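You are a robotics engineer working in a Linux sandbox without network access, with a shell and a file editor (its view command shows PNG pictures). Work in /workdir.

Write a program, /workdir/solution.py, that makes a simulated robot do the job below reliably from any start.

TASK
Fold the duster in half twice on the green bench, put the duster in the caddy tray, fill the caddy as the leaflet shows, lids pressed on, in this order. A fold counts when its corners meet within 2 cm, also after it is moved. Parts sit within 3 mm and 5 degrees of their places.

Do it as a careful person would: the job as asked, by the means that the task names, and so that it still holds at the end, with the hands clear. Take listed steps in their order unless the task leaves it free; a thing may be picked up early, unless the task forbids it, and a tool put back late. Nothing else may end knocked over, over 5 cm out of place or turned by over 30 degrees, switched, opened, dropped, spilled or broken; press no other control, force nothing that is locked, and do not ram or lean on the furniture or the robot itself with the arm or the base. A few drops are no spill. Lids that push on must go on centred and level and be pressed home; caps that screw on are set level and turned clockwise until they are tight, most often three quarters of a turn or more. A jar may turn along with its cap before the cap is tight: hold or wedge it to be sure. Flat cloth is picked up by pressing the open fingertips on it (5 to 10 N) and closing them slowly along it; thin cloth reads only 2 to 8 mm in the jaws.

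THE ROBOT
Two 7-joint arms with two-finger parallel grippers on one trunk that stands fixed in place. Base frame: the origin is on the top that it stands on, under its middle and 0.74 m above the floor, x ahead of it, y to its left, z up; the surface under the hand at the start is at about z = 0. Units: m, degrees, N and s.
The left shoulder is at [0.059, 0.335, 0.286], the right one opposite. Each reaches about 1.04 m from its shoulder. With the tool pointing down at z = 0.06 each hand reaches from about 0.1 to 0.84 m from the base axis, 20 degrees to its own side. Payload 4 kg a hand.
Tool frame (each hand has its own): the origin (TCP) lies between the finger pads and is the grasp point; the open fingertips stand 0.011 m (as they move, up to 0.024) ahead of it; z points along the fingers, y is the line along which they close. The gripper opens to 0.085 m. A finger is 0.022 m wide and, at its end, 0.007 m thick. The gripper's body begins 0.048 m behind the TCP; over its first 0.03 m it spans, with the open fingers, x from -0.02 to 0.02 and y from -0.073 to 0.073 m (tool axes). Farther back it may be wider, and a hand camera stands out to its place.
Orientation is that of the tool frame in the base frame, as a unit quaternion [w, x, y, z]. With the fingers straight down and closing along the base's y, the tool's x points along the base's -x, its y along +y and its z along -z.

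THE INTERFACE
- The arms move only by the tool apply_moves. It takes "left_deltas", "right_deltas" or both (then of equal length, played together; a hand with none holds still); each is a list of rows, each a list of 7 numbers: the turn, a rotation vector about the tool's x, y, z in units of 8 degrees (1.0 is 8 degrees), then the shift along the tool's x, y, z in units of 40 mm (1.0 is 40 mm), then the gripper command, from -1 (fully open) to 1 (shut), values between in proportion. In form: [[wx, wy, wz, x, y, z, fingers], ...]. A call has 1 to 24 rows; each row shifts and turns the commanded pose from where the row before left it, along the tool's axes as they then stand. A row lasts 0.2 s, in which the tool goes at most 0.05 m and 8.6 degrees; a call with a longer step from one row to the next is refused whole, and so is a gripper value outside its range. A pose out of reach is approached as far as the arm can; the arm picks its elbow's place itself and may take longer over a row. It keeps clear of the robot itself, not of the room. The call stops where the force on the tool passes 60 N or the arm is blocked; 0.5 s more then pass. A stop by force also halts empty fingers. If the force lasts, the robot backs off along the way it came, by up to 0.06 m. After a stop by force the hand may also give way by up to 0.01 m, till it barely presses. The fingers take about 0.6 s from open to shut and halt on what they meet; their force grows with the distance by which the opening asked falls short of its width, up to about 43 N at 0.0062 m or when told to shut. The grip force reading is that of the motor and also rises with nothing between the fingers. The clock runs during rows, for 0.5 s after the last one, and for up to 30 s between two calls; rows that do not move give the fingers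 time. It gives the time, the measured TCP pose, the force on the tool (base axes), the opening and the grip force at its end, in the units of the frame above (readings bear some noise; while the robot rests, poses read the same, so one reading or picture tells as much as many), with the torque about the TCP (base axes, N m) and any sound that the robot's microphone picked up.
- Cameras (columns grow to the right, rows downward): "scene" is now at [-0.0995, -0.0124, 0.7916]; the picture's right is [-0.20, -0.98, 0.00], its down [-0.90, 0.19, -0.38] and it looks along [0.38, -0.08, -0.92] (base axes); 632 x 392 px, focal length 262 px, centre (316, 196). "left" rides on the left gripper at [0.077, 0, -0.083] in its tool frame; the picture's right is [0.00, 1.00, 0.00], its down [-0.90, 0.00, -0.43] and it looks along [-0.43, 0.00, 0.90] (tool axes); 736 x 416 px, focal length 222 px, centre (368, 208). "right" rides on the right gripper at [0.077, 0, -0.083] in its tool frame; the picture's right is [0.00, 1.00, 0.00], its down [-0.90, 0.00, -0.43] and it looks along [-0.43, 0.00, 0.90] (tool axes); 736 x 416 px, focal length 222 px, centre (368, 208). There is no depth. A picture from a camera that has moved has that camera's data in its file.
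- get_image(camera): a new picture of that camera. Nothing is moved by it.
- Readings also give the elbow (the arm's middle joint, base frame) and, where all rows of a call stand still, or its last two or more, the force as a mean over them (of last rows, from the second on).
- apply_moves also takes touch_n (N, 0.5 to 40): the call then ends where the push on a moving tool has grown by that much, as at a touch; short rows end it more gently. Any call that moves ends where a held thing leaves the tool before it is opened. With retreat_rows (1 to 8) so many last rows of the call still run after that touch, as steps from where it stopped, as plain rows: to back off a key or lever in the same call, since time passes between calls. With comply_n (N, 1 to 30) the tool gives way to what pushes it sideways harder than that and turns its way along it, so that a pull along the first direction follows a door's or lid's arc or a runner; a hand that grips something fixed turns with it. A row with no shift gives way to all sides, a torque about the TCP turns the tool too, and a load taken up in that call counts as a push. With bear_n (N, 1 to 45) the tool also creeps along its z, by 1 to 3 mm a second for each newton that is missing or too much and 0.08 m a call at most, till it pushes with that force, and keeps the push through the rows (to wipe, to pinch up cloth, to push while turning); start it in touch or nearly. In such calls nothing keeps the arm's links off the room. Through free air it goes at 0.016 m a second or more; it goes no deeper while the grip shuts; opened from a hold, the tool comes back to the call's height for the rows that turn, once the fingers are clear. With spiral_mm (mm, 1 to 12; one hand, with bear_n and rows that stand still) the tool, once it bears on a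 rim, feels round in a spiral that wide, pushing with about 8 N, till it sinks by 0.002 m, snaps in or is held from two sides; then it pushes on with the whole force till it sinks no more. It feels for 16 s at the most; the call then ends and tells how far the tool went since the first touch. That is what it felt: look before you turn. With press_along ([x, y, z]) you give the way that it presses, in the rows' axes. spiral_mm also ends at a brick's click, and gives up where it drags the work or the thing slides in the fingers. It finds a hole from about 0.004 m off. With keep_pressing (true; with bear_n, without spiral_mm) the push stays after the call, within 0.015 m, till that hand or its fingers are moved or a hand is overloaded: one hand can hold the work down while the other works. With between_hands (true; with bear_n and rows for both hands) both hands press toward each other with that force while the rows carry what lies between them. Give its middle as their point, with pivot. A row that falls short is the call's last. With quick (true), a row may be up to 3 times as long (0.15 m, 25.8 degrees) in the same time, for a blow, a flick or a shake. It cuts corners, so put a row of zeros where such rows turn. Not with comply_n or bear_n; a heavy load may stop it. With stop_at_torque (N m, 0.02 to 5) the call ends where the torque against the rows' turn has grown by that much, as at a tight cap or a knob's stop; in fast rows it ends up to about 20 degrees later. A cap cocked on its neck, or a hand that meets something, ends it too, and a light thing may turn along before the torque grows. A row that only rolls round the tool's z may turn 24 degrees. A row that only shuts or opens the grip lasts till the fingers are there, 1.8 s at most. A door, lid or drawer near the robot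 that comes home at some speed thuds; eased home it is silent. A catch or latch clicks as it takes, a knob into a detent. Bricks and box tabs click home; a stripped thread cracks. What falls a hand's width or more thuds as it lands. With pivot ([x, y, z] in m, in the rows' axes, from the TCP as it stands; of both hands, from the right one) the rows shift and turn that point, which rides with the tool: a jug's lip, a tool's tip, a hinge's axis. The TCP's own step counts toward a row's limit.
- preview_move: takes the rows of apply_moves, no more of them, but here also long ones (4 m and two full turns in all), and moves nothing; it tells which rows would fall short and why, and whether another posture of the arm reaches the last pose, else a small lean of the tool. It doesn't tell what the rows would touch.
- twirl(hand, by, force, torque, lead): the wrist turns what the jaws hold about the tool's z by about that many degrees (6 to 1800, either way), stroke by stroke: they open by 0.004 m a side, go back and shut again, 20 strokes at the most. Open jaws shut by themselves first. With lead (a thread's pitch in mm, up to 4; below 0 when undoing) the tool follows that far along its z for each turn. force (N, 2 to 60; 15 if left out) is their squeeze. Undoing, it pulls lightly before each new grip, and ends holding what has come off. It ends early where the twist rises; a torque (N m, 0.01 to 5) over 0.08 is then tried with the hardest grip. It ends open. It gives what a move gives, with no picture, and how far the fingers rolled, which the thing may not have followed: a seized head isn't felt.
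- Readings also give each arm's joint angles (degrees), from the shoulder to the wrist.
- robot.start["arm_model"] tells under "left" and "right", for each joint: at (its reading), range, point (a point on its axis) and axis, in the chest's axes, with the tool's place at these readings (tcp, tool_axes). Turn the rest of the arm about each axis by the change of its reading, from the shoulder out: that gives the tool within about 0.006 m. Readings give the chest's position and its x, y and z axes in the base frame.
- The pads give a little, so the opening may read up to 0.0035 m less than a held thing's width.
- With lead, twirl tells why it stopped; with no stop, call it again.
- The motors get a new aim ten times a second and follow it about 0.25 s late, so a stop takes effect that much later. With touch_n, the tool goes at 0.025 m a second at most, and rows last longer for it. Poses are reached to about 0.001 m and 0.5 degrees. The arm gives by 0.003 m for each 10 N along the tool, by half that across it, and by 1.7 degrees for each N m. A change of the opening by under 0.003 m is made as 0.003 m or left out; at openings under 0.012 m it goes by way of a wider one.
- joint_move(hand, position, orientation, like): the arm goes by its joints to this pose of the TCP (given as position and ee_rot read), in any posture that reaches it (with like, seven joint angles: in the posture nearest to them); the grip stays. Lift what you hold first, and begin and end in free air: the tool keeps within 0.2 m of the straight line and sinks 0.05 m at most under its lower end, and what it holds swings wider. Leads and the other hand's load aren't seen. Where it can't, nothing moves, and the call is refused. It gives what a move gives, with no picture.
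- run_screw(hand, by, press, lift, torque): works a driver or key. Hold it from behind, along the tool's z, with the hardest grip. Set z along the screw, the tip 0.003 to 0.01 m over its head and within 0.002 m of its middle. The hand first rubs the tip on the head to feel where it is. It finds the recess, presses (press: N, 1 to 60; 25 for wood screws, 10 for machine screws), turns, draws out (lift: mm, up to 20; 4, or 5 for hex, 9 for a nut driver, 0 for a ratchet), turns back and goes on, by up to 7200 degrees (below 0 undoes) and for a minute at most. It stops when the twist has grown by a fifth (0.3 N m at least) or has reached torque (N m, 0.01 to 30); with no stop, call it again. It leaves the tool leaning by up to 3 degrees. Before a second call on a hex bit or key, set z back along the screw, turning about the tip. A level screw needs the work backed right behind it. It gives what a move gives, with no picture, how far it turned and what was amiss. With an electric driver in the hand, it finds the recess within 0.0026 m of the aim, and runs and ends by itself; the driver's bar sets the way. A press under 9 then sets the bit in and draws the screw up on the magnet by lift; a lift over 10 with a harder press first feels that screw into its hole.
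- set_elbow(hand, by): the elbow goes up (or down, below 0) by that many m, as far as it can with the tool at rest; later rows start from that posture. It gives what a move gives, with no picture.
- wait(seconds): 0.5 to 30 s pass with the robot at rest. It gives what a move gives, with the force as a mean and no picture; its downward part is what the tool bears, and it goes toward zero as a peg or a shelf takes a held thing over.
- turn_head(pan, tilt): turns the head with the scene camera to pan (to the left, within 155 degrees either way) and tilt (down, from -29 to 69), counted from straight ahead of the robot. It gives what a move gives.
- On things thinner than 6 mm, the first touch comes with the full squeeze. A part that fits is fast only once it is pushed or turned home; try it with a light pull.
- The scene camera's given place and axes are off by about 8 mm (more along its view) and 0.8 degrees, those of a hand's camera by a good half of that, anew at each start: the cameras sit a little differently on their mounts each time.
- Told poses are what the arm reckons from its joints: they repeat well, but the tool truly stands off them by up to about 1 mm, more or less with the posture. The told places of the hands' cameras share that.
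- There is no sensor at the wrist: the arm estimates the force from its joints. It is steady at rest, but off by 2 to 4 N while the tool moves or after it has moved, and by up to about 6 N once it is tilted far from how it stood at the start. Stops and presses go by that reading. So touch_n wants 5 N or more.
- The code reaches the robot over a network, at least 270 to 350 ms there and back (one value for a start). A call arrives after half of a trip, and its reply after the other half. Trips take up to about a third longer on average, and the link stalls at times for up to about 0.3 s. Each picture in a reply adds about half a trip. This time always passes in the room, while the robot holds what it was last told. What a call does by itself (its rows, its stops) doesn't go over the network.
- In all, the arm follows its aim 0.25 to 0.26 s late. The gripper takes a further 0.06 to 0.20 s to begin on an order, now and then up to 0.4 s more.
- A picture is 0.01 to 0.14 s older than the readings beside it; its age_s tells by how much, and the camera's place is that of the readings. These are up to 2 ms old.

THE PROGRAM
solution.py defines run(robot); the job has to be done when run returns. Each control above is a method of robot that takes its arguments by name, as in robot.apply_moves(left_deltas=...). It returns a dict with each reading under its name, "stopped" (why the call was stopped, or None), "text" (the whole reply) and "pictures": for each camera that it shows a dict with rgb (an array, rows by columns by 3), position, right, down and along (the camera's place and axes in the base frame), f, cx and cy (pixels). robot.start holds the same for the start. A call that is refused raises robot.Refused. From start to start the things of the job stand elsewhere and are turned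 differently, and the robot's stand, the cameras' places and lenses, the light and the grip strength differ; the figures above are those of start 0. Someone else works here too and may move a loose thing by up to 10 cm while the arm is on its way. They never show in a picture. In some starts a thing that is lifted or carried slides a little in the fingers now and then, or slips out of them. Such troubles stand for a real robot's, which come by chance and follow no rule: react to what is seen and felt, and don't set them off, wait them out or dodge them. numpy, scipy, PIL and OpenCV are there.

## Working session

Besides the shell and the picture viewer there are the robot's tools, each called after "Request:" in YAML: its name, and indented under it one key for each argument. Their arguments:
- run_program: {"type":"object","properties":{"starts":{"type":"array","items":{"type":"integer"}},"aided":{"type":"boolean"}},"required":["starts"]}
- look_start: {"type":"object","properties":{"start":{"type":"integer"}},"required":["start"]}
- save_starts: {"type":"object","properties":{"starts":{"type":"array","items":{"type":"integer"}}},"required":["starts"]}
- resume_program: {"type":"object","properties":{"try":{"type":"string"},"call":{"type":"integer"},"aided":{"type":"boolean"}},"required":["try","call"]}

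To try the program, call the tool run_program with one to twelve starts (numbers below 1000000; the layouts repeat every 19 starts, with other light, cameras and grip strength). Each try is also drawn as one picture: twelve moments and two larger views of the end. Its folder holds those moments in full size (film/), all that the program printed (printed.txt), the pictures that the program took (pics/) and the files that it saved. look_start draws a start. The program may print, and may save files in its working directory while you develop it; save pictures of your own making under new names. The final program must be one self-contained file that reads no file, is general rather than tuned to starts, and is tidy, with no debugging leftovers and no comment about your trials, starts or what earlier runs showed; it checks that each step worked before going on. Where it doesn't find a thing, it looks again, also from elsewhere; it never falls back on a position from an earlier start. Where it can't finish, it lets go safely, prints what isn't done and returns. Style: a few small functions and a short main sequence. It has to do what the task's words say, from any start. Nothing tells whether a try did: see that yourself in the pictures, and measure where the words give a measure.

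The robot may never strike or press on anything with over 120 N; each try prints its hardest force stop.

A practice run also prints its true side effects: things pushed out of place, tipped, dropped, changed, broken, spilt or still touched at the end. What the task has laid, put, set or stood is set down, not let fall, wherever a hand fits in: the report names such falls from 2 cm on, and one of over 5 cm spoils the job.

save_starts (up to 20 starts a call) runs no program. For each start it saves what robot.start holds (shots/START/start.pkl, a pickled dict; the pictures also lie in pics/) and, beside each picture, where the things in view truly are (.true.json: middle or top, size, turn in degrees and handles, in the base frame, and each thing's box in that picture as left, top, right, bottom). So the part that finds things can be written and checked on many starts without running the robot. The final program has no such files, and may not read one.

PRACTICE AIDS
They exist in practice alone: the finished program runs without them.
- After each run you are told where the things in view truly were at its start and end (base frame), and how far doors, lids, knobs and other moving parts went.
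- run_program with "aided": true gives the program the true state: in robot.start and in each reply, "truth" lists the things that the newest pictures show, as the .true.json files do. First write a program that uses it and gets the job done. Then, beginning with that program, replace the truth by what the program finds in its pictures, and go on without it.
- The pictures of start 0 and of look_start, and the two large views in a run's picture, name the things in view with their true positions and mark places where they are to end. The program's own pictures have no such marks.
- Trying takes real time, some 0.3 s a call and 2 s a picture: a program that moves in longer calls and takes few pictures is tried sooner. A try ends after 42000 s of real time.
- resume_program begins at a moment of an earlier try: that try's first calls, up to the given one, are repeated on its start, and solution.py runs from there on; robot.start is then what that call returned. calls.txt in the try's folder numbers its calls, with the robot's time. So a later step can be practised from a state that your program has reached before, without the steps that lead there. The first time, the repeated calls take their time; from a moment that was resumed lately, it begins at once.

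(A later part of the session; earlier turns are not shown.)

```bash
cd /workdir && cat > /tmp/e.py <<'E'
import sys,re; sys.path.insert(0,'/workdir/dev')
from ed import sub
s=open('/workdir/src/80_cloth_see.py').read()
old=s[s.index('    def hem_ends(self, corner):'):s.index('    def flat_from(')]
sub('80_cloth_see',old,'''    def hem_ends(self):
        """Where straight stretches of hem begin along the outline, as if the cloth had corners there."""
        normals, hemmed = self.rim
        for sign in (1, -1):
            ahead = (np.arange(len(hemmed))[:, None] + sign * np.arange(40)) % len(hemmed)
            outward = unit(normals[ahead].sum(axis=1))
            straight = (hemmed[ahead] & (angle_between(normals[ahead], outward[:, None]) < 25)).mean(axis=1) > 0.9
            for i in np.flatnonzero(straight & ~np.roll(straight, sign)):
                for j in ahead[i, [10, 30]]:
                    yield Corner(self.outline[j], np.array([sign * np.cross(Z, outward[j]), -outward[j]]))

    def one_hem(self, a, b):
        """Whether the outline runs as one hem, fairly straight, between these two of its points."""
        i, j = sorted(np.argmin(norm(self.outline - point)) for point in (a, b))
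        between = min(self.rim[1][i:j], np.r_[self.rim[1][j:], self.rim[1][:i]], key=len)
        return between.mean() > 0.8 and norm(a - b) > 0.85 * CELL * len(between)

    def plain(self, corner, along, inward):
        """Whether the cloth shows no other edge or fold where a pinch beside a corner would take it."""
        depths = np.arange(0.014, 0.07, 0.002)[:, None]
        patch = corner.point + depths * inward + np.arange(0.014, 0.03, 0.002)[:, None, None] * along
        beyond = corner.point + depths * inward - (0.005 + 0.25 * depths) * along
        return self.at(self.mask, patch).min() > 0.5 and self.at(self.any_hem, patch).max() < 0.25 and not (corner.hemmed and self.at(self.mask, beyond).any())

''')
s=open('/workdir/src/85_cloth.py').read()
old=s[s.index('def edge_pairs('):s.index('def stretch(')]
sub('85_cloth',old,'''def edge_pairs(view, shortest):
    """Pairs of corners or of other points on one edge, for the left and the right hand. The best come first."""
    pairs = []
    for left, right in itertools.permutations([*(c for c in view.corners if c.hemmed), *view.hem_ends()], 2):
        line, whole = left.point - right.point, left.hemmed and right.hemmed
        (a, a_in), (b, b_in) = left.sides_by(-line), right.sides_by(line)
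        if ((0.13 if whole else shortest) < norm(line) < 0.31 and -10 < bearing(line) < 150 and max(angle_between([a, -b], -line)) < 40
                and a_in @ b_in > 0 and (whole or view.one_hem(left.point, right.point))):
            plain = view.plain(left, a, a_in) and view.plain(right, b, b_in)
            pairs.append((abs(bearing(line) - 90) / 100 - 0.2 * a_in[0] - 2 * plain - whole - 6 * norm(line), left, right))
    return [pair[1:] for pair in sorted(pairs, key=lambda pair: pair[0])]


''','''def shake(rig, way):
    pass


''','','''    shake(rig, way)
''','')
E
python3 /tmp/e.py; cat > dev/t_pairs.py <<'E'
# t_pairs.py cols scale RUN:S:calls ... : best grip pairs drawn
import sys; sys.path.insert(0,'/workdir/dev')
from views import *
out=[]
for arg in sys.argv[3:]:
    run,s,cs=arg.split(':'); r,L=opened(f'runs/{run}_start{s}')
    for n in map(int,cs.split(',')):
        P,d=pair(r,n); V=TopView(P,centre(P,d)); im=show(V,P[1:],d and d['own_corners'],text=f'{s}/{n}'); px=lambda Q:tuple(((.19-(np.array(Q)-V.middle)[[1,0]])*1000).astype(int).tolist())
        pr=edge_pairs(V,.115)
        for left,right in pr[:1]:
            line=left.point-right.point
            for c,(a,i) in ((left,left.sides_by(-line)),(right,right.sides_by(line))):
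                t=c.point+.02*a+.045*i; col=(0,255,0) if V.plain(c,a,i) else (0,0,255)
                cv2.polylines(im,[np.array([px(t+u*a+w*i) for u,w in((-.011,-.023),(.011,-.023),(.011,.023),(-.011,.023))])],True,col,2)
            cv2.putText(im,f'{len(pr)} pairs, {norm(line)*1000:.0f}',(3,28),0,.45,(255,255,255),1)
        out.append(im)
k=float(sys.argv[2]); cv2.imwrite('v/a.png',cv2.resize(grid(out,int(sys.argv[1])),None,fx=k,fy=k,interpolation=cv2.INTER_AREA))
E
python3 dev/t_pairs.py 6 .8 032:69:46,62,94 032:107:95,140 032:113:43,59,104,134 032:111:47,77 032:92:60,75,105 029:54:43 029:56:48 029:41:50 029:44:44 029:45:47 029:46:44 029:47:48 029:48:45 029:49:44 030:75:48
```

```text
(no output)
```

View /workdir/v/a.png

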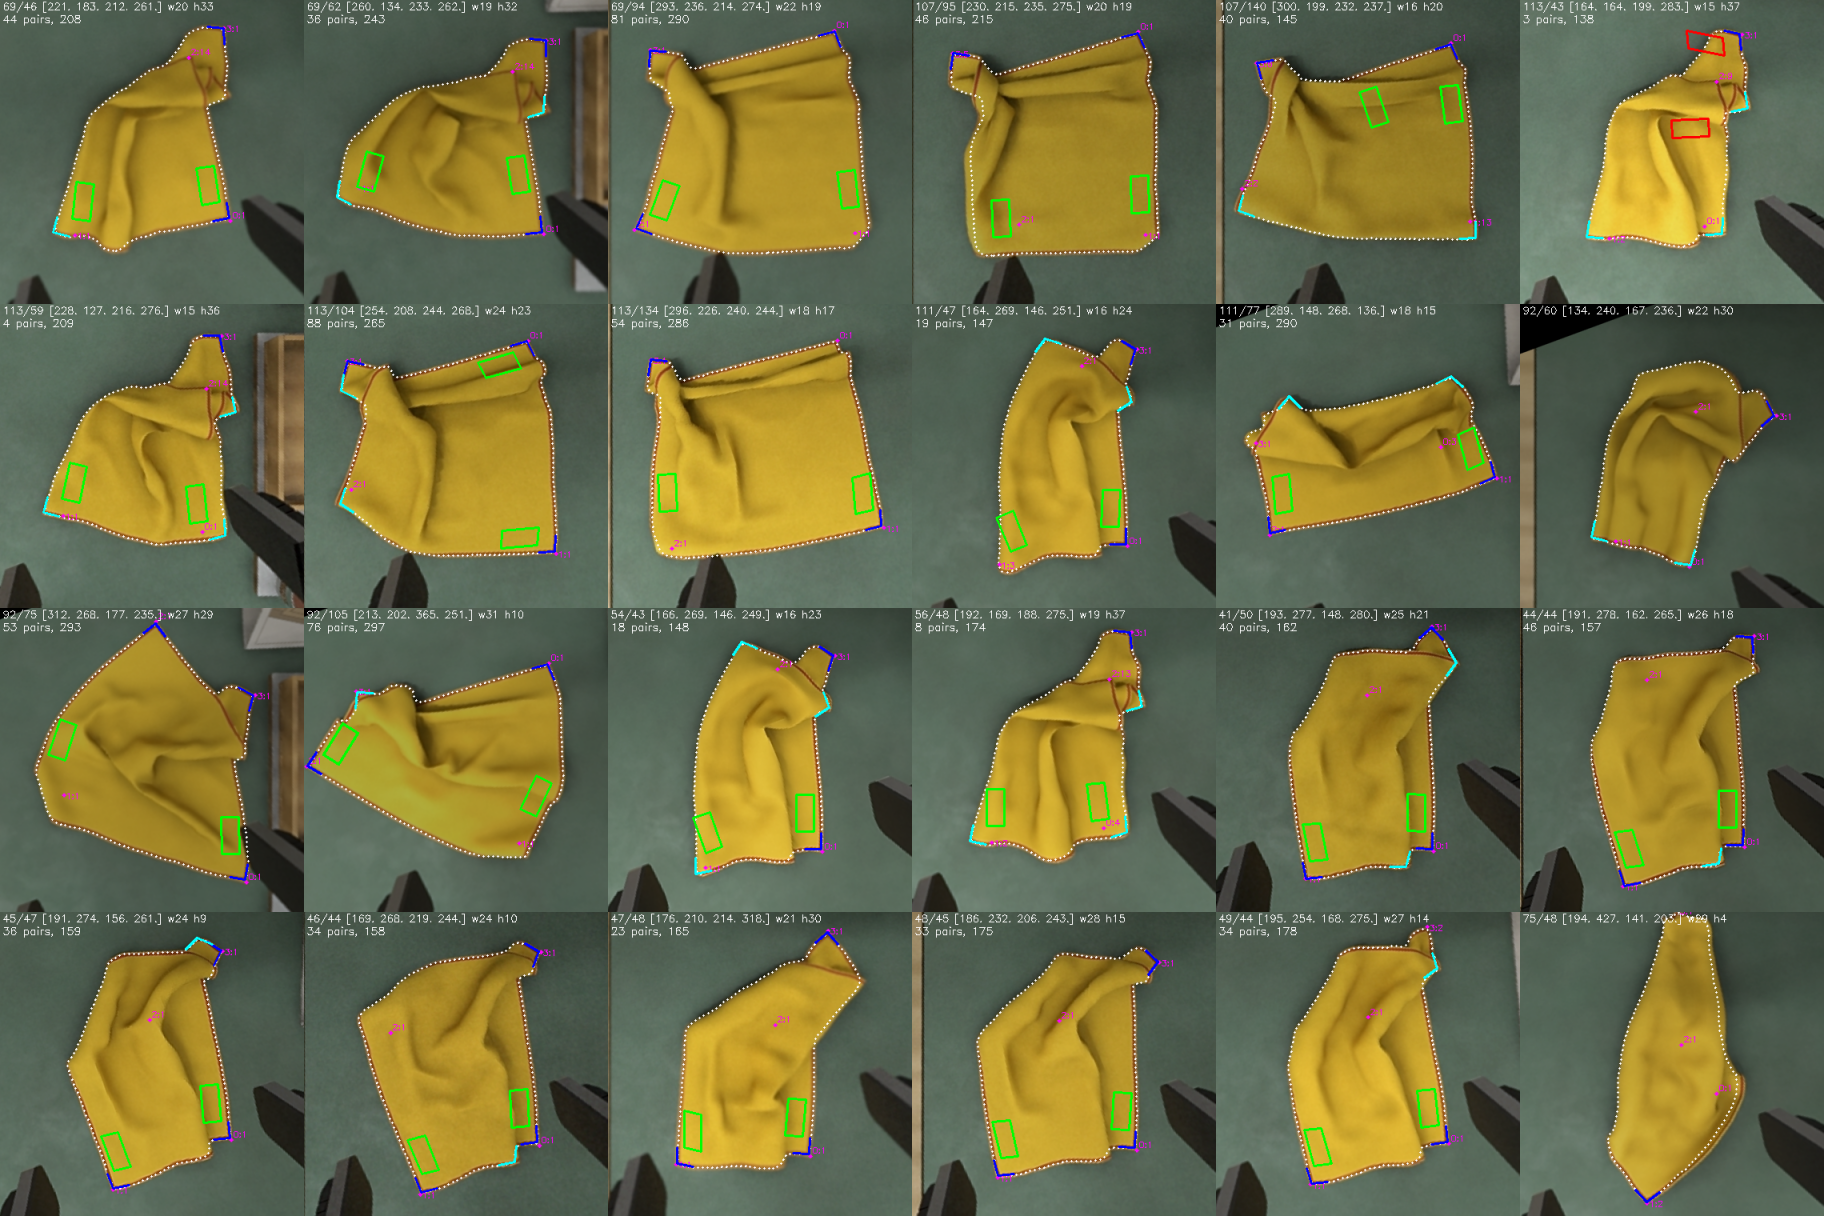

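```bash
cd /workdir && cat > /tmp/t.py <<'E'
import sys; sys.path.insert(0,'/workdir/dev')
from views import *
r,L=opened('runs/032_start113'); P,d=pair(r,43); V=TopView(P,centre(P,d))
N,H=V.rim; i0=np.argmin(norm(V.outline-d['own_corners'][1]))
idx=(i0+np.arange(-40,200,4))%len(H)
print(''.join('h' if H[i] else '.' for i in idx)); print([round(bearing(-N[i])) for i in idx])
for c in V.hem_ends(): print((c.point[:2]*1000).round(),round(bearing(c.sides[0])),end='; ')
print(np.array(d['own_corners']))
E
python3 /tmp/t.py
```

```text
...hhhhhhhhhhhhhhhhhhhhhhhhhhhhhhhhhhhhhhhhhhhhh............
[-102, -98, -90, -61, -24, -10, -4, -1, 0, 0, 4, 7, 9, 7, 1, 0, -1, -7, -9, -8, -12, -13, -12, -14, -15, -14, -13, -14, -12, -10, -9, -7, -3, 5, 15, 21, 28, 45, 62, 47, 13, -3, -3, -1, 4, 8, 20, 52, 76, 85, 90, 90, 90, 90, 90, 90, 89, 83, 84, 89]
[527. 198.] 1; [547. 199.] -41; [581. 173.] 3; [601. 175.] 7; [409. 362.] -88; [409. 342.] -92; [400. 249.] 83; [400. 269.] 77; [556. 201.] -175; [536. 198.] 180; [656. 181.] -171; [636. 179.] -174; [[0.424 0.226 0.001]
 [0.409 0.345 0.002]
 [0.605 0.211 0.009]
 [0.664 0.179 0.001]]
```

```bash
cd /workdir && cat > /tmp/e.py <<'E'
import sys,re; sys.path.insert(0,'/workdir/dev')
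from ed import sub
sub('80_cloth_see','''outward[:, None]) < 25)).mean(axis=1) > 0.9''','''outward[:, None]) < 35)).mean(axis=1) > 0.85''','ahead[i, [10, 30]]','ahead[i, [16, 36]]')
s=open('/workdir/src/85_cloth.py').read()
old=s[s.index('def edge_pairs('):s.index('def stretch(')]
sub('85_cloth',old,'''def edge_pairs(view, fussy):
    """Pairs of corners or of other points on one edge, for the left and the right hand. The best come first."""
    ends, pairs = [c for c in view.corners if c.hemmed], []
    if not (fussy and view.heaped):
        ends += view.hem_ends()
    for left, right in itertools.permutations(ends, 2):
        line, whole = left.point - right.point, left.hemmed and right.hemmed
        (a, a_in), (b, b_in) = left.sides_by(-line), right.sides_by(line)
        if (0.115 + 0.015 * fussy < norm(line) < 0.31 and -10 < bearing(line) < 150 and max(angle_between([a, -b], -line)) < 40
                and a_in @ b_in > 0 and (whole or view.one_hem(left.point, right.point))):
            if (plain := view.plain(left, a, a_in) and view.plain(right, b, b_in)) or not fussy:
                pairs.append((abs(bearing(line) - 90) / 100 - 0.2 * a_in[0] - 2 * plain - whole - 6 * norm(line), left, right))
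    return [pair[1:] for pair in sorted(pairs, key=lambda pair: pair[0])[:10]]


''','''edge_pairs(view, 0.115 if stuck else 0.16 if view.area > 0.35 * SIDE ** 2 else 1)''','edge_pairs(view, fussy=not stuck)',
'''    moves, heaped = [], view.area < 0.35 * SIDE ** 2
''','''    moves = []
''','30 * heaped','30 * view.heaped','300 * heaped','300 * view.heaped',
'''    first, widest = (min(max(first, 0.15), 0.244), 0.244) if whole else (first, first)
''','''    first, widest = np.clip(first, 0.15 * whole, 0.244), 0.244
''')
sub('80_cloth_see','''        self.area = self.mask.sum() * CELL ** 2
''','''        self.area = self.mask.sum() * CELL ** 2
        self.heaped = self.area < 0.35 * SIDE ** 2
''')
E
python3 /tmp/e.py; sed -i 's/edge_pairs(V,.115)/edge_pairs(V,True)/' dev/t_pairs.py; python3 dev/t_pairs.py 6 .8 032:69:46,94 032:88:45 032:107:48 032:126:45 032:113:43,59,104,162,191 032:111:47,105 032:92:60,133 032:94:62,123 029:54:43 029:56:48 030:73:48 030:57:44,72 030:63:45,77 030:65:77
```

```text
(no output)
```

View /workdir/v/a.png

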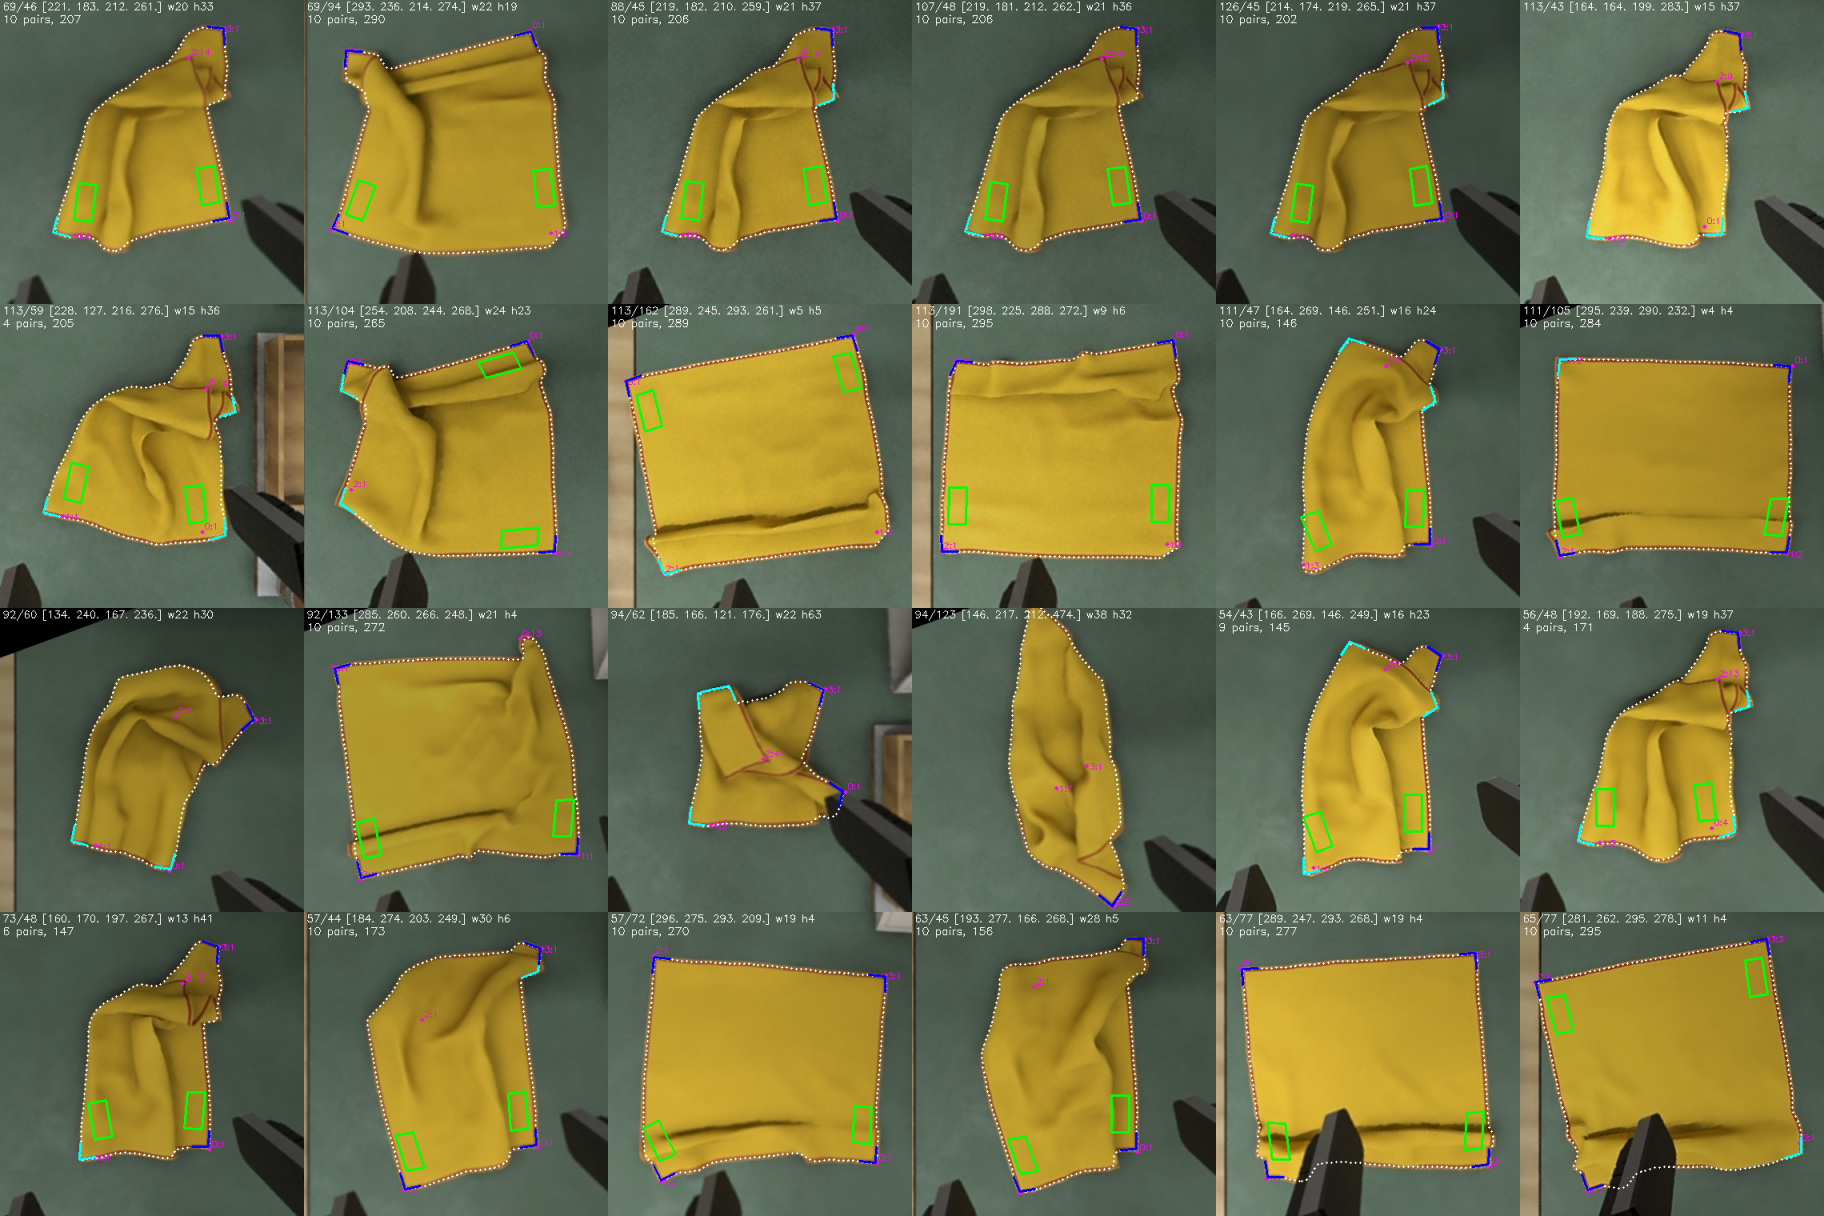

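```bash
cd /workdir && cat > dev/t_ear.py <<'E'
import sys,pickle,os; sys.path.insert(0,'/workdir/dev')
from views import *
last=None
for run in sys.argv[1:]:
  for key,P,d in views(run):
    s,n=key.split('/')
    if s!=last: print(f'\n{run}/{s}',end=': '); last=s
    if not d or d['lies_open']<.55: print('.',end=''); continue
    try: V=TopView(P,d['centre'])
    except Trouble: continue
    C=np.array(d['own_corners']); D=V.at(ndimage.distance_transform_edt(V.mask).astype(np.float32),C)
    print(f" {n}[{','.join(f'{k}:{x:.0f}' for k,x in enumerate(D) if x>6)}]",end='')
E
(python3 dev/t_ear.py 030 > /tmp/a.txt 2>&1 & python3 dev/t_ear.py 029 032 > /tmp/b.txt 2>&1; wait; cat /tmp/a.txt /tmp/b.txt)
```

```text
030/57: . 44[2:52] 72[]....
030/58: ......................
030/59: . 47[2:24] 79[]....
030/60: .. 88[2:35] 117[] 145[]...... 349[3:28] 379[0:8,3:28] 406[3:29] 436[3:28] 467[3:30] 494[3:30] 522[3:28] 551[3:27] 579[3:23] 606[0:7,3:17] 633[3:16]
030/61: .. 67[0:92,1:45]. 117[0:13].................
030/62: ............. 288[0:57,1:11] 317[0:59] 350[] 378[] 407[] 435[] 463[] 491[] 519[]
030/63: . 45[2:30] 77[]...................
030/64: .. 76[]...... 289[1:9].. 353[0:7,1:47,2:21].... 476[2:35,3:40] 504[0:79] 533[] 560[].
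030/65: . 44[2:37] 77[] 104[].............. 392[] 422[]..
030/67: .. 79[0:22,3:13] 94[0:21,3:12] 125[].................
030/73: .... 120[] 148[]....
030/75: ... 99[0:68] 128[0:33] 157[0:35] 190[].... 337[0:7] 364[] 392[] 424[].......
029/38: . 46[2:56] 70[]...
029/39: .. 72[]...
029/41: .. 74[].........
029/44: . 44[2:28] 69[]...........................
029/45: .. 71[]...
029/46: . 44[2:34] 69[]....... 229[1:9,3:67] 244[1:8,3:67] 259[1:8,3:67] 274[1:8,3:30] 289[1:8,3:26] 304[1:8,3:27]..............
029/47: .. 72[]......
029/48: .. 69[1:10]......
029/49: .. 70[].......
029/51: .. 72[1:8]...........................
029/54: .. 59[] 74[1:7] 100[1:18] 123[] 147[]...
029/56: .... 104[1:25] 127[1:9] 142[1:25] 157[1:20] 181[1:34]..... 312[0:6] 337[1:8,3:10] 351[1:32,3:9] 366[1:26,3:9]............
032/107: ... 95[1:11,2:37] 111[1:11,2:37] 140[1:7] 170[] 200[]
032/111: ... 105[]. 148[] 163[] 178[]
032/113: .... 104[2:8] 134[2:10] 162[1:10] 191[1:11]
032/126: ........
032/69: ... 94[1:10] 123[1:9] 153[1:10] 182[0:12,1:10].
032/88: ........
032/92: ... 75[1:26] 105[1:14] 133[]..
032/94: ........
```

```bash
cd /workdir && cat > /tmp/e.py <<'E'
import sys,re; sys.path.insert(0,'/workdir/dev')
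from ed import sub
sub('80_cloth_see','''        self.any_hem = np.where(seen, red, 0).max(axis=0)
''','''        self.any_hem = np.where(seen, red, 0).max(axis=0)
        self.light = np.where(seen, rgb[..., 1] / np.median(rgb[:, self.mask, 1], axis=1)[:, None, None], 9).min(axis=0)
''')
E
python3 /tmp/e.py; cat > /tmp/t.py <<'E'
import sys; sys.path.insert(0,'/workdir/dev')
from views import *
for arg in sys.argv[1:]:
    run,s,cs=arg.split(':'); r,L=opened(f'runs/{run}_start{s}')
    for n in map(int,cs.split(',')):
        P,d=pair(r,n); V=TopView(P,centre(P,d)); o=[]
        for left,right in edge_pairs(V,True)[:1]:
            line=left.point-right.point
            for c,(a,i) in ((left,left.sides_by(-line)),(right,right.sides_by(line))):
                patch=c.point+np.arange(.014,.07,.002)[:,None]*i+np.arange(.014,.03,.002)[:,None,None]*a
                p=V.at(V.light,patch).mean(axis=0); o.append(f'{np.ptp(p):.2f}/{np.abs(p[3:]-p[:-3]).max():.2f}')
        print(f'{s}/{n}',*o,end=' | ')
    
E
python3 /tmp/t.py 032:69:46,94 032:88:45 032:107:48 032:113:59,162,191 032:111:47 029:54:43 029:56:48 030:73:48 030:57:44 030:63:45 029:41:50 029:44:44 029:45:47 029:46:44 029:47:48 029:48:45 029:49:44 029:38:46 029:39:48 029:51:48; echo; echo BAD; python3 /tmp/t.py 032:111:105 032:92:133 030:57:72 030:63:77 030:59:79 030:64:76 032:107:140 032:113:104 030:62:350,378,407
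```

```text
69/46 0.11/0.05 0.08/0.02 | 69/94 0.03/0.01 0.03/0.01 | 88/45 0.11/0.05 0.05/0.02 | 107/48 0.09/0.04 0.04/0.01 | 113/59 0.06/0.03 0.10/0.02 | 113/162 0.05/0.03 0.05/0.02 | 113/191 0.08/0.05 0.03/0.02 | 111/47 0.05/0.02 0.06/0.02 | 54/43 0.07/0.02 0.04/0.02 | 56/48 0.09/0.04 0.10/0.02 | 73/48 0.13/0.03 0.03/0.01 | 57/44 0.04/0.01 0.02/0.01 | 63/45 0.02/0.01 0.06/0.02 | 41/50 0.02/0.02 0.09/0.02 | 44/44 0.03/0.01 0.04/0.03 | 45/47 0.05/0.01 0.14/0.03 | 46/44 0.03/0.02 0.08/0.03 | 47/48 0.06/0.02 0.06/0.03 | 48/45 0.05/0.02 0.04/0.02 | 49/44 0.03/0.01 0.07/0.02 | 38/46 0.03/0.01 0.05/0.01 | 39/48 0.05/0.01 0.04/0.02 | 51/48 0.06/0.02 0.10/0.03 | 
BAD
111/105 0.68/0.61 0.37/0.37 | 92/133 0.70/0.57 0.05/0.03 | 57/72 0.33/0.16 0.12/0.08 | 63/77 0.75/0.49 0.68/0.56 | 59/79 0.03/0.01 0.06/0.02 | 64/76 0.19/0.11 0.25/0.14 | 107/140 0.27/0.27 0.06/0.02 | 113/104 0.06/0.02 0.06/0.02 | 62/350 0.12/0.07 0.31/0.15 | 62/378 0.42/0.30 0.14/0.08 | 62/407 0.06/0.02 0.09/0.04 | 
```

```bash
cd /workdir && cat > /tmp/e.py <<'E'
import sys,re; sys.path.insert(0,'/workdir/dev')
from ed import sub
s=open('/workdir/src/80_cloth_see.py').read()
old=s[s.index("        return self.at(self.mask, patch).min() > 0.5 and"):s.index('    def flat_from(')]
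sub('80_cloth_see',old,'''        shading = self.at(self.light, patch).mean(axis=0)
        return (self.at(self.mask, patch).min() > 0.5 and self.at(self.any_hem, patch).max() < 0.25
                and np.abs(shading[3:] - shading[:-3]).max() < 0.07 and not (corner.hemmed and self.at(self.mask, beyond).any()))

''')
E
python3 /tmp/e.py; for r in runs/028_* runs/029_* runs/030_*; do grep -h "VIEW.* L [24] " $r/log.txt | head -3 | sed -E "s/^.*VIEW/${r#runs/}/; s/ t [0-9]+//; s/open [0-9.]+ //" | cut -c1-170; done
```

```text
028_start0 97 L 2 [364,402] [294,146,292,149] bl [4,3,1,2] w 3 hem 5 GAP [3,4] z[4,3,1,2]
028_start0 165 L 4 [306,316] [150,154,147,148] bl [3,3,5,3] w 1 hem 8 GAP 16 [[3,-3,6],[12,-5,1],[0,0,1],[-2,-9,7]]
028_start1 94 L 2 [362,439] [148,296,146,292] bl [2,4,2,1] w 2 hem 6 GAP [4,4] z[3,3,1,1]
028_start1 167 L 4 [305,318] [149,157,146,147] bl [3,5,6,12] w 2 hem 9 GAP 19 [[4,-2,7],[14,-3,1],[0,0,1],[-3,-11,2]]
028_start12 125 L 2 [362,442] [147,294,149,291] bl [1,3,5,2] w 6 hem 5 GAP [29,5] z[3,2,1,1]
028_start12 193 L 4 [306,317] [148,154,147,149] bl [3,4,3,4] w 1 hem 9 GAP 19 [[6,3,4],[12,-15,1],[0,0,1],[0,-7,4]]
028_start12 215 L 4 [413,80] [161,167,152,157] bl [3,5,7,4] w 2 hem 13 GAP 16 [[5,-5,25],[10,3,22],[0,0,22],[0,-10,23]]
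028_start13 93 L 2 [361,403] [149,298,149,290] bl [1,4,6,2] w 2 hem 7 GAP [6,5] z[2,3,1,1]
028_start14 93 L 2 [364,443] [297,147,291,149] bl [5,4,1,0] w 4 hem 7 GAP [4,4] z[3,2,1,1]
028_start14 161 L 4 [307,315] [151,154,150,150] bl [3,6,6,4] w 1 hem 9 GAP 16 [[0,-4,7],[12,-3,1],[0,0,1],[-3,-8,5]]
028_start14 183 L 4 [424,84] [156,166,150,158] bl [2,6,4,4] w 1 hem 11 GAP 15 [[2,-6,24],[9,1,19],[0,0,20],[-3,-7,23]]
028_start15 93 L 2 [363,442] [149,298,149,291] bl [1,4,5,2] w 2 hem 7 GAP [5,6] z[3,3,1,1]
028_start15 166 L 4 [307,318] [151,156,148,148] bl [4,3,6,4] w 1 hem 9 GAP 17 [[4,-3,6],[15,-5,1],[0,0,5],[-1,-9,5]]
028_start15 188 L 4 [414,82] [160,169,150,157] bl [3,7,6,5] w 2 hem 13 GAP 17 [[6,-5,24],[12,3,19],[0,0,23],[-1,-8,23]]
028_start16 184 L 2 [361,404] [149,298,146,290] bl [1,4,4,0] w 2 hem 5 GAP [4,8] z[2,1,1,1]
028_start16 252 L 4 [304,316] [153,157,144,148] bl [3,7,4,13] w 1 hem 8 GAP 28 [[1,-3,6],[14,-2,2],[0,0,1],[-6,-21,5]]
028_start17 100 L 2 [363,439] [146,295,146,295] bl [1,3,1,2] w 2 hem 11 GAP [16,3] z[3,9,1,1]
028_start17 173 L 4 [305,320] [152,157,148,150] bl [5,9,3,3] w 1 hem 10 GAP 14 [[4,4,6],[9,-3,1],[0,0,3],[-4,-6,6]]
028_start17 196 L 4 [372,86] [156,169,151,157] bl [3,6,6,4] w 1 hem 12 GAP 14 [[5,-3,25],[7,0,19],[0,0,22],[-4,-8,24]]
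028_start18 206 L 2 [364,440] [149,298,146,293] bl [2,3,3,2] w 2 hem 10 GAP [23,4] z[3,14,11,1]
028_start2 94 L 2 [364,442] [149,300,147,290] bl [2,6,6,1] w 3 hem 8 GAP [6,5] z[3,3,2,1]
028_start2 162 L 4 [306,318] [148,154,149,150] bl [3,5,5,5] w 1 hem 8 GAP 15 [[5,-1,6],[13,-7,1],[0,0,1],[-1,-8,6]]
028_start4 99 L 2 [363,442] [150,296,149,290] bl [2,5,5,2] w 3 hem 6 GAP [3,4] z[3,2,1,1]
028_start4 167 L 4 [307,317] [148,157,148,149] bl [3,4,5,4] w 1 hem 10 GAP 21 [[5,0,6],[17,0,1],[0,0,2],[-2,-9,4]]
028_start5 95 L 2 [363,440] [148,294,148,293] bl [1,4,4,2] w 3 hem 4 GAP [3,5] z[3,3,1,1]
028_start5 168 L 4 [308,318] [148,156,148,148] bl [3,6,5,3] w 1 hem 8 GAP 17 [[4,2,5],[14,-1,1],[0,0,1],[-1,-8,4]]
028_start5 190 L 4 [417,77] [161,168,149,156] bl [3,8,6,5] w 2 hem 13 GAP 17 [[5,-6,24],[9,4,19],[0,0,20],[-1,-10,22]]
029_start38 94 L 2 [384,391] [150,295,144,292] bl [1,6,2,1] w 3 hem 6 GAP [5,4] z[3,3,1,1]
029_start38 126 L 4 [346,317] [147,151,145,151] bl [3,4,2,4] w 1 hem 6 GAP 17 [[2,1,5],[16,2,1],[0,0,2],[0,-1,4]]
029_start38 145 L 4 [426,82] [147,158,146,147] bl [2,3,5,5] w 4 hem 9 GAP 12 [[5,-1,25],[11,2,19],[0,0,21],[0,-1,23]]
029_start39 96 L 2 [383,441] [149,294,146,291] bl [2,4,3,1] w 3 hem 4 GAP [2,3] z[3,3,1,1]
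029_start41 101 L 2 [382,441] [149,295,144,294] bl [1,5,1,1] w 2 hem 6 GAP [6,3] z[3,3,1,1]
029_start41 134 L 4 [319,319] [146,151,147,149] bl [2,3,3,1] w 1 hem 6 GAP 13 [[-2,-3,6],[10,-4,1],[0,0,3],[-2,-2,5]]
029_start41 155 L 4 [379,86] [150,150,148,148] bl [2,4,7,5] w 3 hem 10 GAP 12 [[-1,-5,24],[8,1,19],[0,0,21],[-2,-3,23]]
029_start44 93 L 2 [385,442] [147,297,148,288] bl [0,6,6,2] w 4 hem 8 GAP [5,9] z[12,3,1,3]
029_start45 95 L 2 [385,387] [294,149,293,147] bl [4,4,3,3] w 3 hem 4 GAP [2,3] z[3,3,1,1]
029_start45 127 L 4 [346,317] [147,151,148,150] bl [3,3,3,3] w 1 hem 6 GAP 15 [[-1,-1,4],[14,0,1],[0,0,1],[-1,-3,3]]
029_start45 146 L 4 [427,85] [146,157,148,148] bl [2,3,4,4] w 4 hem 9 GAP 12 [[2,-3,24],[11,2,19],[0,0,20],[0,-3,22]]
029_start46 93 L 2 [383,442] [148,299,148,290] bl [2,6,5,2] w 2 hem 8 GAP [5,4] z[2,4,4,1]
029_start46 125 L 4 [343,316] [146,152,148,150] bl [2,3,4,3] w 1 hem 7 GAP 14 [[0,-1,5],[12,1,1],[0,0,1],[-2,0,3]]
029_start46 144 L 4 [433,86] [153,145,147,152] bl [1,4,6,10] w 5 hem 11 GAP 12 [[0,-4,27],[10,0,25],[0,0,26],[-2,-2,26]]
029_start47 99 L 2 [381,441] [148,297,147,293] bl [3,4,5,1] w 3 hem 6 GAP [5,3] z[2,4,1,1]
029_start47 131 L 4 [317,317] [150,154,147,152] bl [4,3,3,3] w 1 hem 7 GAP 17 [[2,7,5],[15,4,1],[0,0,2],[-2,4,4]]
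029_start47 152 L 4 [376,88] [152,156,146,150] bl [2,7,8,5] w 4 hem 10 GAP 15 [[3,2,24],[13,4,19],[0,0,21],[-1,1,23]]
029_start48 93 L 2 [383,389] [298,150,289,147] bl [4,5,2,0] w 2 hem 7 GAP [5,4] z[3,2,1,1]
029_start48 136 L 2 [519,488] [296,145,295,148] bl [6,1,4,7] w 3 hem 11 GAP [11,11] z[2,3,1,1]
029_start48 151 L 2 [372,348] [143,295,148,293] bl [3,4,3,3] w 2 hem 10 GAP [11,5] z[2,3,1,1]
029_start49 97 L 2 [383,441] [149,297,147,290] bl [1,5,3,1] w 2 hem 6 GAP [4,9] z[10,3,1,2]
029_start49 130 L 4 [318,317] [146,153,148,151] bl [3,3,4,3] w 1 hem 7 GAP 18 [[1,-1,15],[12,-1,1],[0,0,1],[-1,-2,5]]
029_start49 151 L 4 [375,87] [153,156,148,151] bl [2,6,6,4] w 3 hem 10 GAP 15 [[4,-3,31],[11,2,19],[0,0,20],[0,-2,23]]
029_start51 96 L 2 [383,392] [147,299,148,290] bl [1,5,6,3] w 3 hem 8 GAP [7,5] z[2,3,1,1]
029_start51 128 L 4 [344,316] [145,150,148,151] bl [2,1,5,3] w 1 hem 8 GAP 20 [[1,0,4],[16,-10,1],[0,0,1],[0,1,3]]
029_start51 147 L 4 [431,82] [152,150,146,150] bl [2,7,6,8] w 3 hem 11 GAP 16 [[2,-3,23],[15,3,19],[0,0,19],[0,-1,21]]
029_start54 171 L 2 [384,390] [148,299,149,293] bl [2,3,8,2] w 3 hem 7 GAP [28,5] z[3,23,3,1]
029_start54 203 L 4 [343,318] [147,152,146,151] bl [3,2,3,3] w 2 hem 6 GAP 50 [[-1,1,3],[40,-28,1],[0,0,1],[-1,-1,2]]
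029_start54 222 L 4 [423,80] [155,155,147,148] bl [2,11,5,4] w 2 hem 13 GAP 15 [[2,-2,23],[11,8,19],[0,0,19],[0,-2,21]]
029_start56 205 L 2 [384,441] [146,295,147,294] bl [2,4,3,2] w 2 hem 10 GAP [35,2] z[3,3,2,1]
029_start56 237 L 4 [342,316] [147,154,147,151] bl [3,4,3,3] w 1 hem 7 GAP 18 [[5,2,5],[17,4,1],[0,0,1],[0,-1,4]]
029_start56 256 L 4 [427,85] [152,156,147,150] bl [3,6,5,4] w 2 hem 9 GAP 14 [[5,-1,25],[12,5,19],[0,0,20],[0,-2,23]]
030_start57 95 L 2 [384,392] [297,146,295,150] bl [4,3,0,2] w 2 hem 6 GAP [7,6] z[4,6,1,2]
030_start57 128 L 4 [343,314] [147,153,147,149] bl [3,3,5,2] w 1 hem 7 GAP 15 [[1,0,7],[13,2,1],[0,0,2],[-1,-2,6]]
030_start57 143 L 4 [336,321] [144,151,149,150] bl [2,3,4,3] w 1 hem 8 GAP 16 [[6,-2,7],[12,2,1],[0,0,2],[-2,-1,8]]
030_start59 103 L 2 [383,440] [149,296,146,293] bl [1,4,3,0] w 2 hem 7 GAP [5,6] z[3,4,2,1]
030_start59 136 L 4 [345,316] [145,151,147,151] bl [2,1,4,3] w 1 hem 6 GAP 14 [[-4,-1,5],[9,-5,1],[0,0,2],[-2,-2,3]]
030_start59 151 L 4 [343,316] [146,147,149,151] bl [7,5,4,3] w 2 hem 6 GAP 13 [[-2,-1,5],[10,-4,1],[0,0,2],[-1,-1,3]]
030_start60 172 L 2 [381,441] [149,297,148,292] bl [2,5,5,1] w 2 hem 8 GAP [5,4] z[3,9,13,4]
030_start60 214 L 4 [323,322] [142,162,148,151] bl [1,11,6,4] w 3 hem 15 GAP 31 [[-17,-10,1],[-18,-12,11],[0,0,14],[9,-1,1]]
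030_start63 101 L 2 [385,440] [149,298,149,295] bl [1,3,4,3] w 2 hem 8 GAP [2,4] z[3,2,1,1]
030_start63 134 L 4 [344,316] [149,150,148,153] bl [5,2,3,4] w 1 hem 5 GAP 14 [[0,5,5],[13,1,1],[0,0,1],[-1,2,4]]
030_start64 101 L 2 [385,390] [296,149,295,148] bl [3,5,4,2] w 2 hem 8 GAP [5,5] z[3,3,1,1]
030_start64 134 L 4 [344,316] [148,153,147,151] bl [3,4,3,4] w 1 hem 7 GAP 12 [[0,1,6],[11,-2,1],[0,0,2],[-1,-1,4]]
030_start64 182 L 2 [405,401] [143,285,148,282] bl [2,6,6,4] w 3 hem 7 GAP [9,44] z[2,6,1,2]
030_start65 128 L 2 [383,438] [298,147,295,149] bl [5,4,2,1] w 2 hem 8 GAP [5,3] z[2,3,1,1]
030_start65 161 L 4 [345,316] [146,152,147,150] bl [2,2,3,3] w 2 hem 5 GAP 12 [[0,-1,6],[10,-1,1],[0,0,2],[-2,-1,4]]
030_start65 445 L 2 [383,443] [147,293,146,289] bl [1,6,6,1] w 4 hem 9 GAP [13,6] z[3,13,1,1]
030_start73 172 L 2 [382,395] [147,295,148,286] bl [1,5,4,0] w 3 hem 4 GAP [3,2] z[1,1,2,3]
030_start73 205 L 4 [344,316] [148,151,145,149] bl [3,4,4,3] w 1 hem 7 GAP 15 [[2,0,1],[0,-2,2],[0,0,3],[14,2,1]]
030_start73 220 L 4 [339,323] [144,150,148,149] bl [3,3,6,3] w 1 hem 9 GAP 14 [[-7,1,1],[-8,-1,2],[0,0,5],[6,2,1]]
030_start75 214 L 2 [383,443] [147,300,149,290] bl [0,5,7,1] w 2 hem 8 GAP [10,4] z[2,6,1,1]
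030_start75 247 L 4 [345,321] [151,153,149,151] bl [4,5,6,2] w 5 hem 13 GAP 55 [[2,-2,3],[51,-11,1],[0,0,1],[-4,-8,3]]
```

```bash
cd /workdir && cat > dev/t_f2.py <<'E'
import sys,re,glob,numpy as np
for run in sorted(sum([glob.glob(f'/workdir/runs/{x}_start*') for x in sys.argv[1:]],[])):
    on=False;o=[]
    for l in open(run+'/log.txt'):
        if 'VIEW' in l:
            if on: o.append('end '+(re.search(r'GAP.*',l) or [''])[0]); break
            on=' L 2 ' in l
        m=re.search(r' (pinched|hung|laid) (\d+) (\[.*?\]) (\[\[.*\]\])',l)
        if on and m:
            C=np.array(eval(m[4])); o.append(f"{m[1]} {m[3] if m[1]=='pinched' else ''} 1-2 {(C[1]-C[2]).tolist()} 0-3 {(C[0]-C[3]).tolist()}".replace(', ',','))
    if o: print(run.split('/')[-1][9:],' | '.join(o))
E
python3 dev/t_f2.py 029 030
```

```text
38 pinched [0.0045,0.0032] 1-2 [-4,-6,2] 0-3 [-1,1,2] | hung  1-2 [4,-7,4] 0-3 [1,2,6] | laid  1-2 [16,3,-1] 0-3 [2,1,1] | end GAP 17 [[2,1,5],[16,2,1],[0,0,2],[0,-1,4]]
39 pinched [0.0057,0.0052] 1-2 [0,-1,2] 0-3 [0,6,2] | hung  1-2 [5,0,6] 0-3 [11,23,33] | laid  1-2 [14,4,0] 0-3 [30,23,-2] | end GAP 37 [[29,22,1],[14,4,1],[0,0,1],[-1,0,3]]
41 pinched [0.0043,0.0048] 1-2 [1,-6,2] 0-3 [-1,-1,2] | hung  1-2 [2,-10,3] 0-3 [-1,1,5] | laid  1-2 [10,-4,-2] 0-3 [0,-1,1] | end GAP 13 [[-2,-3,6],[10,-4,1],[0,0,3],[-2,-2,5]]
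44 pinched [0.0022,0.0033] 1-2 [-16,-6,1] 0-3 [4,8,5] | end 
45 pinched [0.004,0.0027] 1-2 [-2,-5,2] 0-3 [-2,-1,2] | hung  1-2 [1,-4,4] 0-3 [-4,5,7] | laid  1-2 [14,0,0] 0-3 [0,2,1] | end GAP 15 [[-1,-1,4],[14,0,1],[0,0,1],[-1,-3,3]]
46 pinched [0.0052,0.0032] 1-2 [-5,-3,0] 0-3 [0,-3,1] | hung  1-2 [0,-2,3] 0-3 [-2,-6,7] | laid  1-2 [12,1,0] 0-3 [2,-1,2] | end GAP 14 [[0,-1,5],[12,1,1],[0,0,1],[-2,0,3]]
47 pinched [0.0057,0.0032] 1-2 [-3,-3,3] 0-3 [-1,-2,1] | hung  1-2 [7,1,6] 0-3 [-1,0,8] | laid  1-2 [15,4,-1] 0-3 [4,3,1] | end GAP 17 [[2,7,5],[15,4,1],[0,0,2],[-2,4,4]]
48 pinched [0.0025,0.0059] 1-2 [-13,-8,2] 0-3 [1,9,1] | end 
49 pinched [0.0053,0.0047] 1-2 [-2,-3,2] 0-3 [-1,-4,7] | hung  1-2 [-1,-5,3] 0-3 [-6,4,5] | laid  1-2 [12,-1,0] 0-3 [3,1,10] | end GAP 18 [[1,-1,15],[12,-1,1],[0,0,1],[-1,-2,5]]
51 pinched [0.0068,0.0032] 1-2 [-5,-6,2] 0-3 [1,-3,1] | hung  1-2 [6,-8,12] 0-3 [-12,-5,4] | laid  1-2 [15,-10,0] 0-3 [2,-1,1] | end GAP 20 [[1,0,4],[16,-10,1],[0,0,1],[0,1,3]]
54 pinched [0.0044,0.0048] 1-2 [-5,-22,18] 0-3 [-3,-1,2] | hung  1-2 [16,-8,16] 0-3 [1,4,4] | laid  1-2 [40,-29,0] 0-3 [0,2,1] | end GAP 50 [[-1,1,3],[40,-28,1],[0,0,1],[-1,-1,2]]
56 pinched [0.0065,0.0047] 1-2 [-14,-32,0] 0-3 [0,0,2] | hung  1-2 [-1,-5,30] 0-3 [1,2,8] | laid  1-2 [16,4,0] 0-3 [5,3,0] | end GAP 18 [[5,2,5],[17,4,1],[0,0,1],[0,-1,4]]
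57 pinched [0.0056,0.0037] 1-2 [-5,-4,5] 0-3 [-2,-2,2] | hung  1-2 [3,0,7] 0-3 [-4,-2,6] | laid  1-2 [13,2,-1] 0-3 [3,2,1] | end GAP 15 [[1,0,7],[13,2,1],[0,0,2],[-1,-2,6]]
59 pinched [0.0052,0.0031] 1-2 [0,-5,2] 0-3 [-4,-2,2] | hung  1-2 [-2,-5,2] 0-3 [-4,0,4] | laid  1-2 [9,-5,-1] 0-3 [-2,1,2] | end GAP 14 [[-4,-1,5],[9,-5,1],[0,0,2],[-2,-2,3]]
60 pinched [0.0038,0.0032] 1-2 [-5,-13,-1] 0-3 [12,7,-1] | hung  1-2 [6,-11,-20] 0-3 [-8,-5,-17] | laid  1-2 [-18,-12,-3] 0-3 [-26,-9,0] | end GAP 31 [[-17,-10,1],[-18,-12,11],[0,0,14],[9,-1,1]]
63 pinched [0.0055,0.006] 1-2 [-1,-4,2] 0-3 [-2,-2,2] | hung  1-2 [0,-5,3] 0-3 [1,4,5] | laid  1-2 [12,1,0] 0-3 [2,4,1] | end GAP 14 [[0,5,5],[13,1,1],[0,0,1],[-1,2,4]]
64 pinched [0.0053,0.0044] 1-2 [-3,-5,3] 0-3 [-2,-1,2] | hung  1-2 [0,-6,3] 0-3 [-3,1,4] | laid  1-2 [11,-2,-1] 0-3 [2,2,2] | end GAP 12 [[0,1,6],[11,-2,1],[0,0,2],[-1,-1,4]]
65 pinched [0.0046,0.0063] 1-2 [-3,-3,2] 0-3 [0,0,2] | hung  1-2 [1,-4,3] 0-3 [-2,0,6] | laid  1-2 [10,-1,-1] 0-3 [2,1,2] | end GAP 12 [[0,-1,6],[10,-1,1],[0,0,2],[-2,-1,4]]
73 pinched [0.0065,0.0027] 1-2 [3,0,-1] 0-3 [1,-1,-3] | hung  1-2 [13,-5,-4] 0-3 [-8,3,-2] | laid  1-2 [0,-2,-1] 0-3 [-13,-2,0] | end GAP 15 [[2,0,1],[0,-2,2],[0,0,3],[14,2,1]]
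75 pinched [0.0041,0.0051] 1-2 [-18,-11,10] 0-3 [-3,2,1] | hung  1-2 [15,2,23] 0-3 [-12,10,8] | laid  1-2 [51,-12,0] 0-3 [5,6,1] | end GAP 55 [[2,-2,3],[51,-11,1],[0,0,1],[-4,-8,3]]
```

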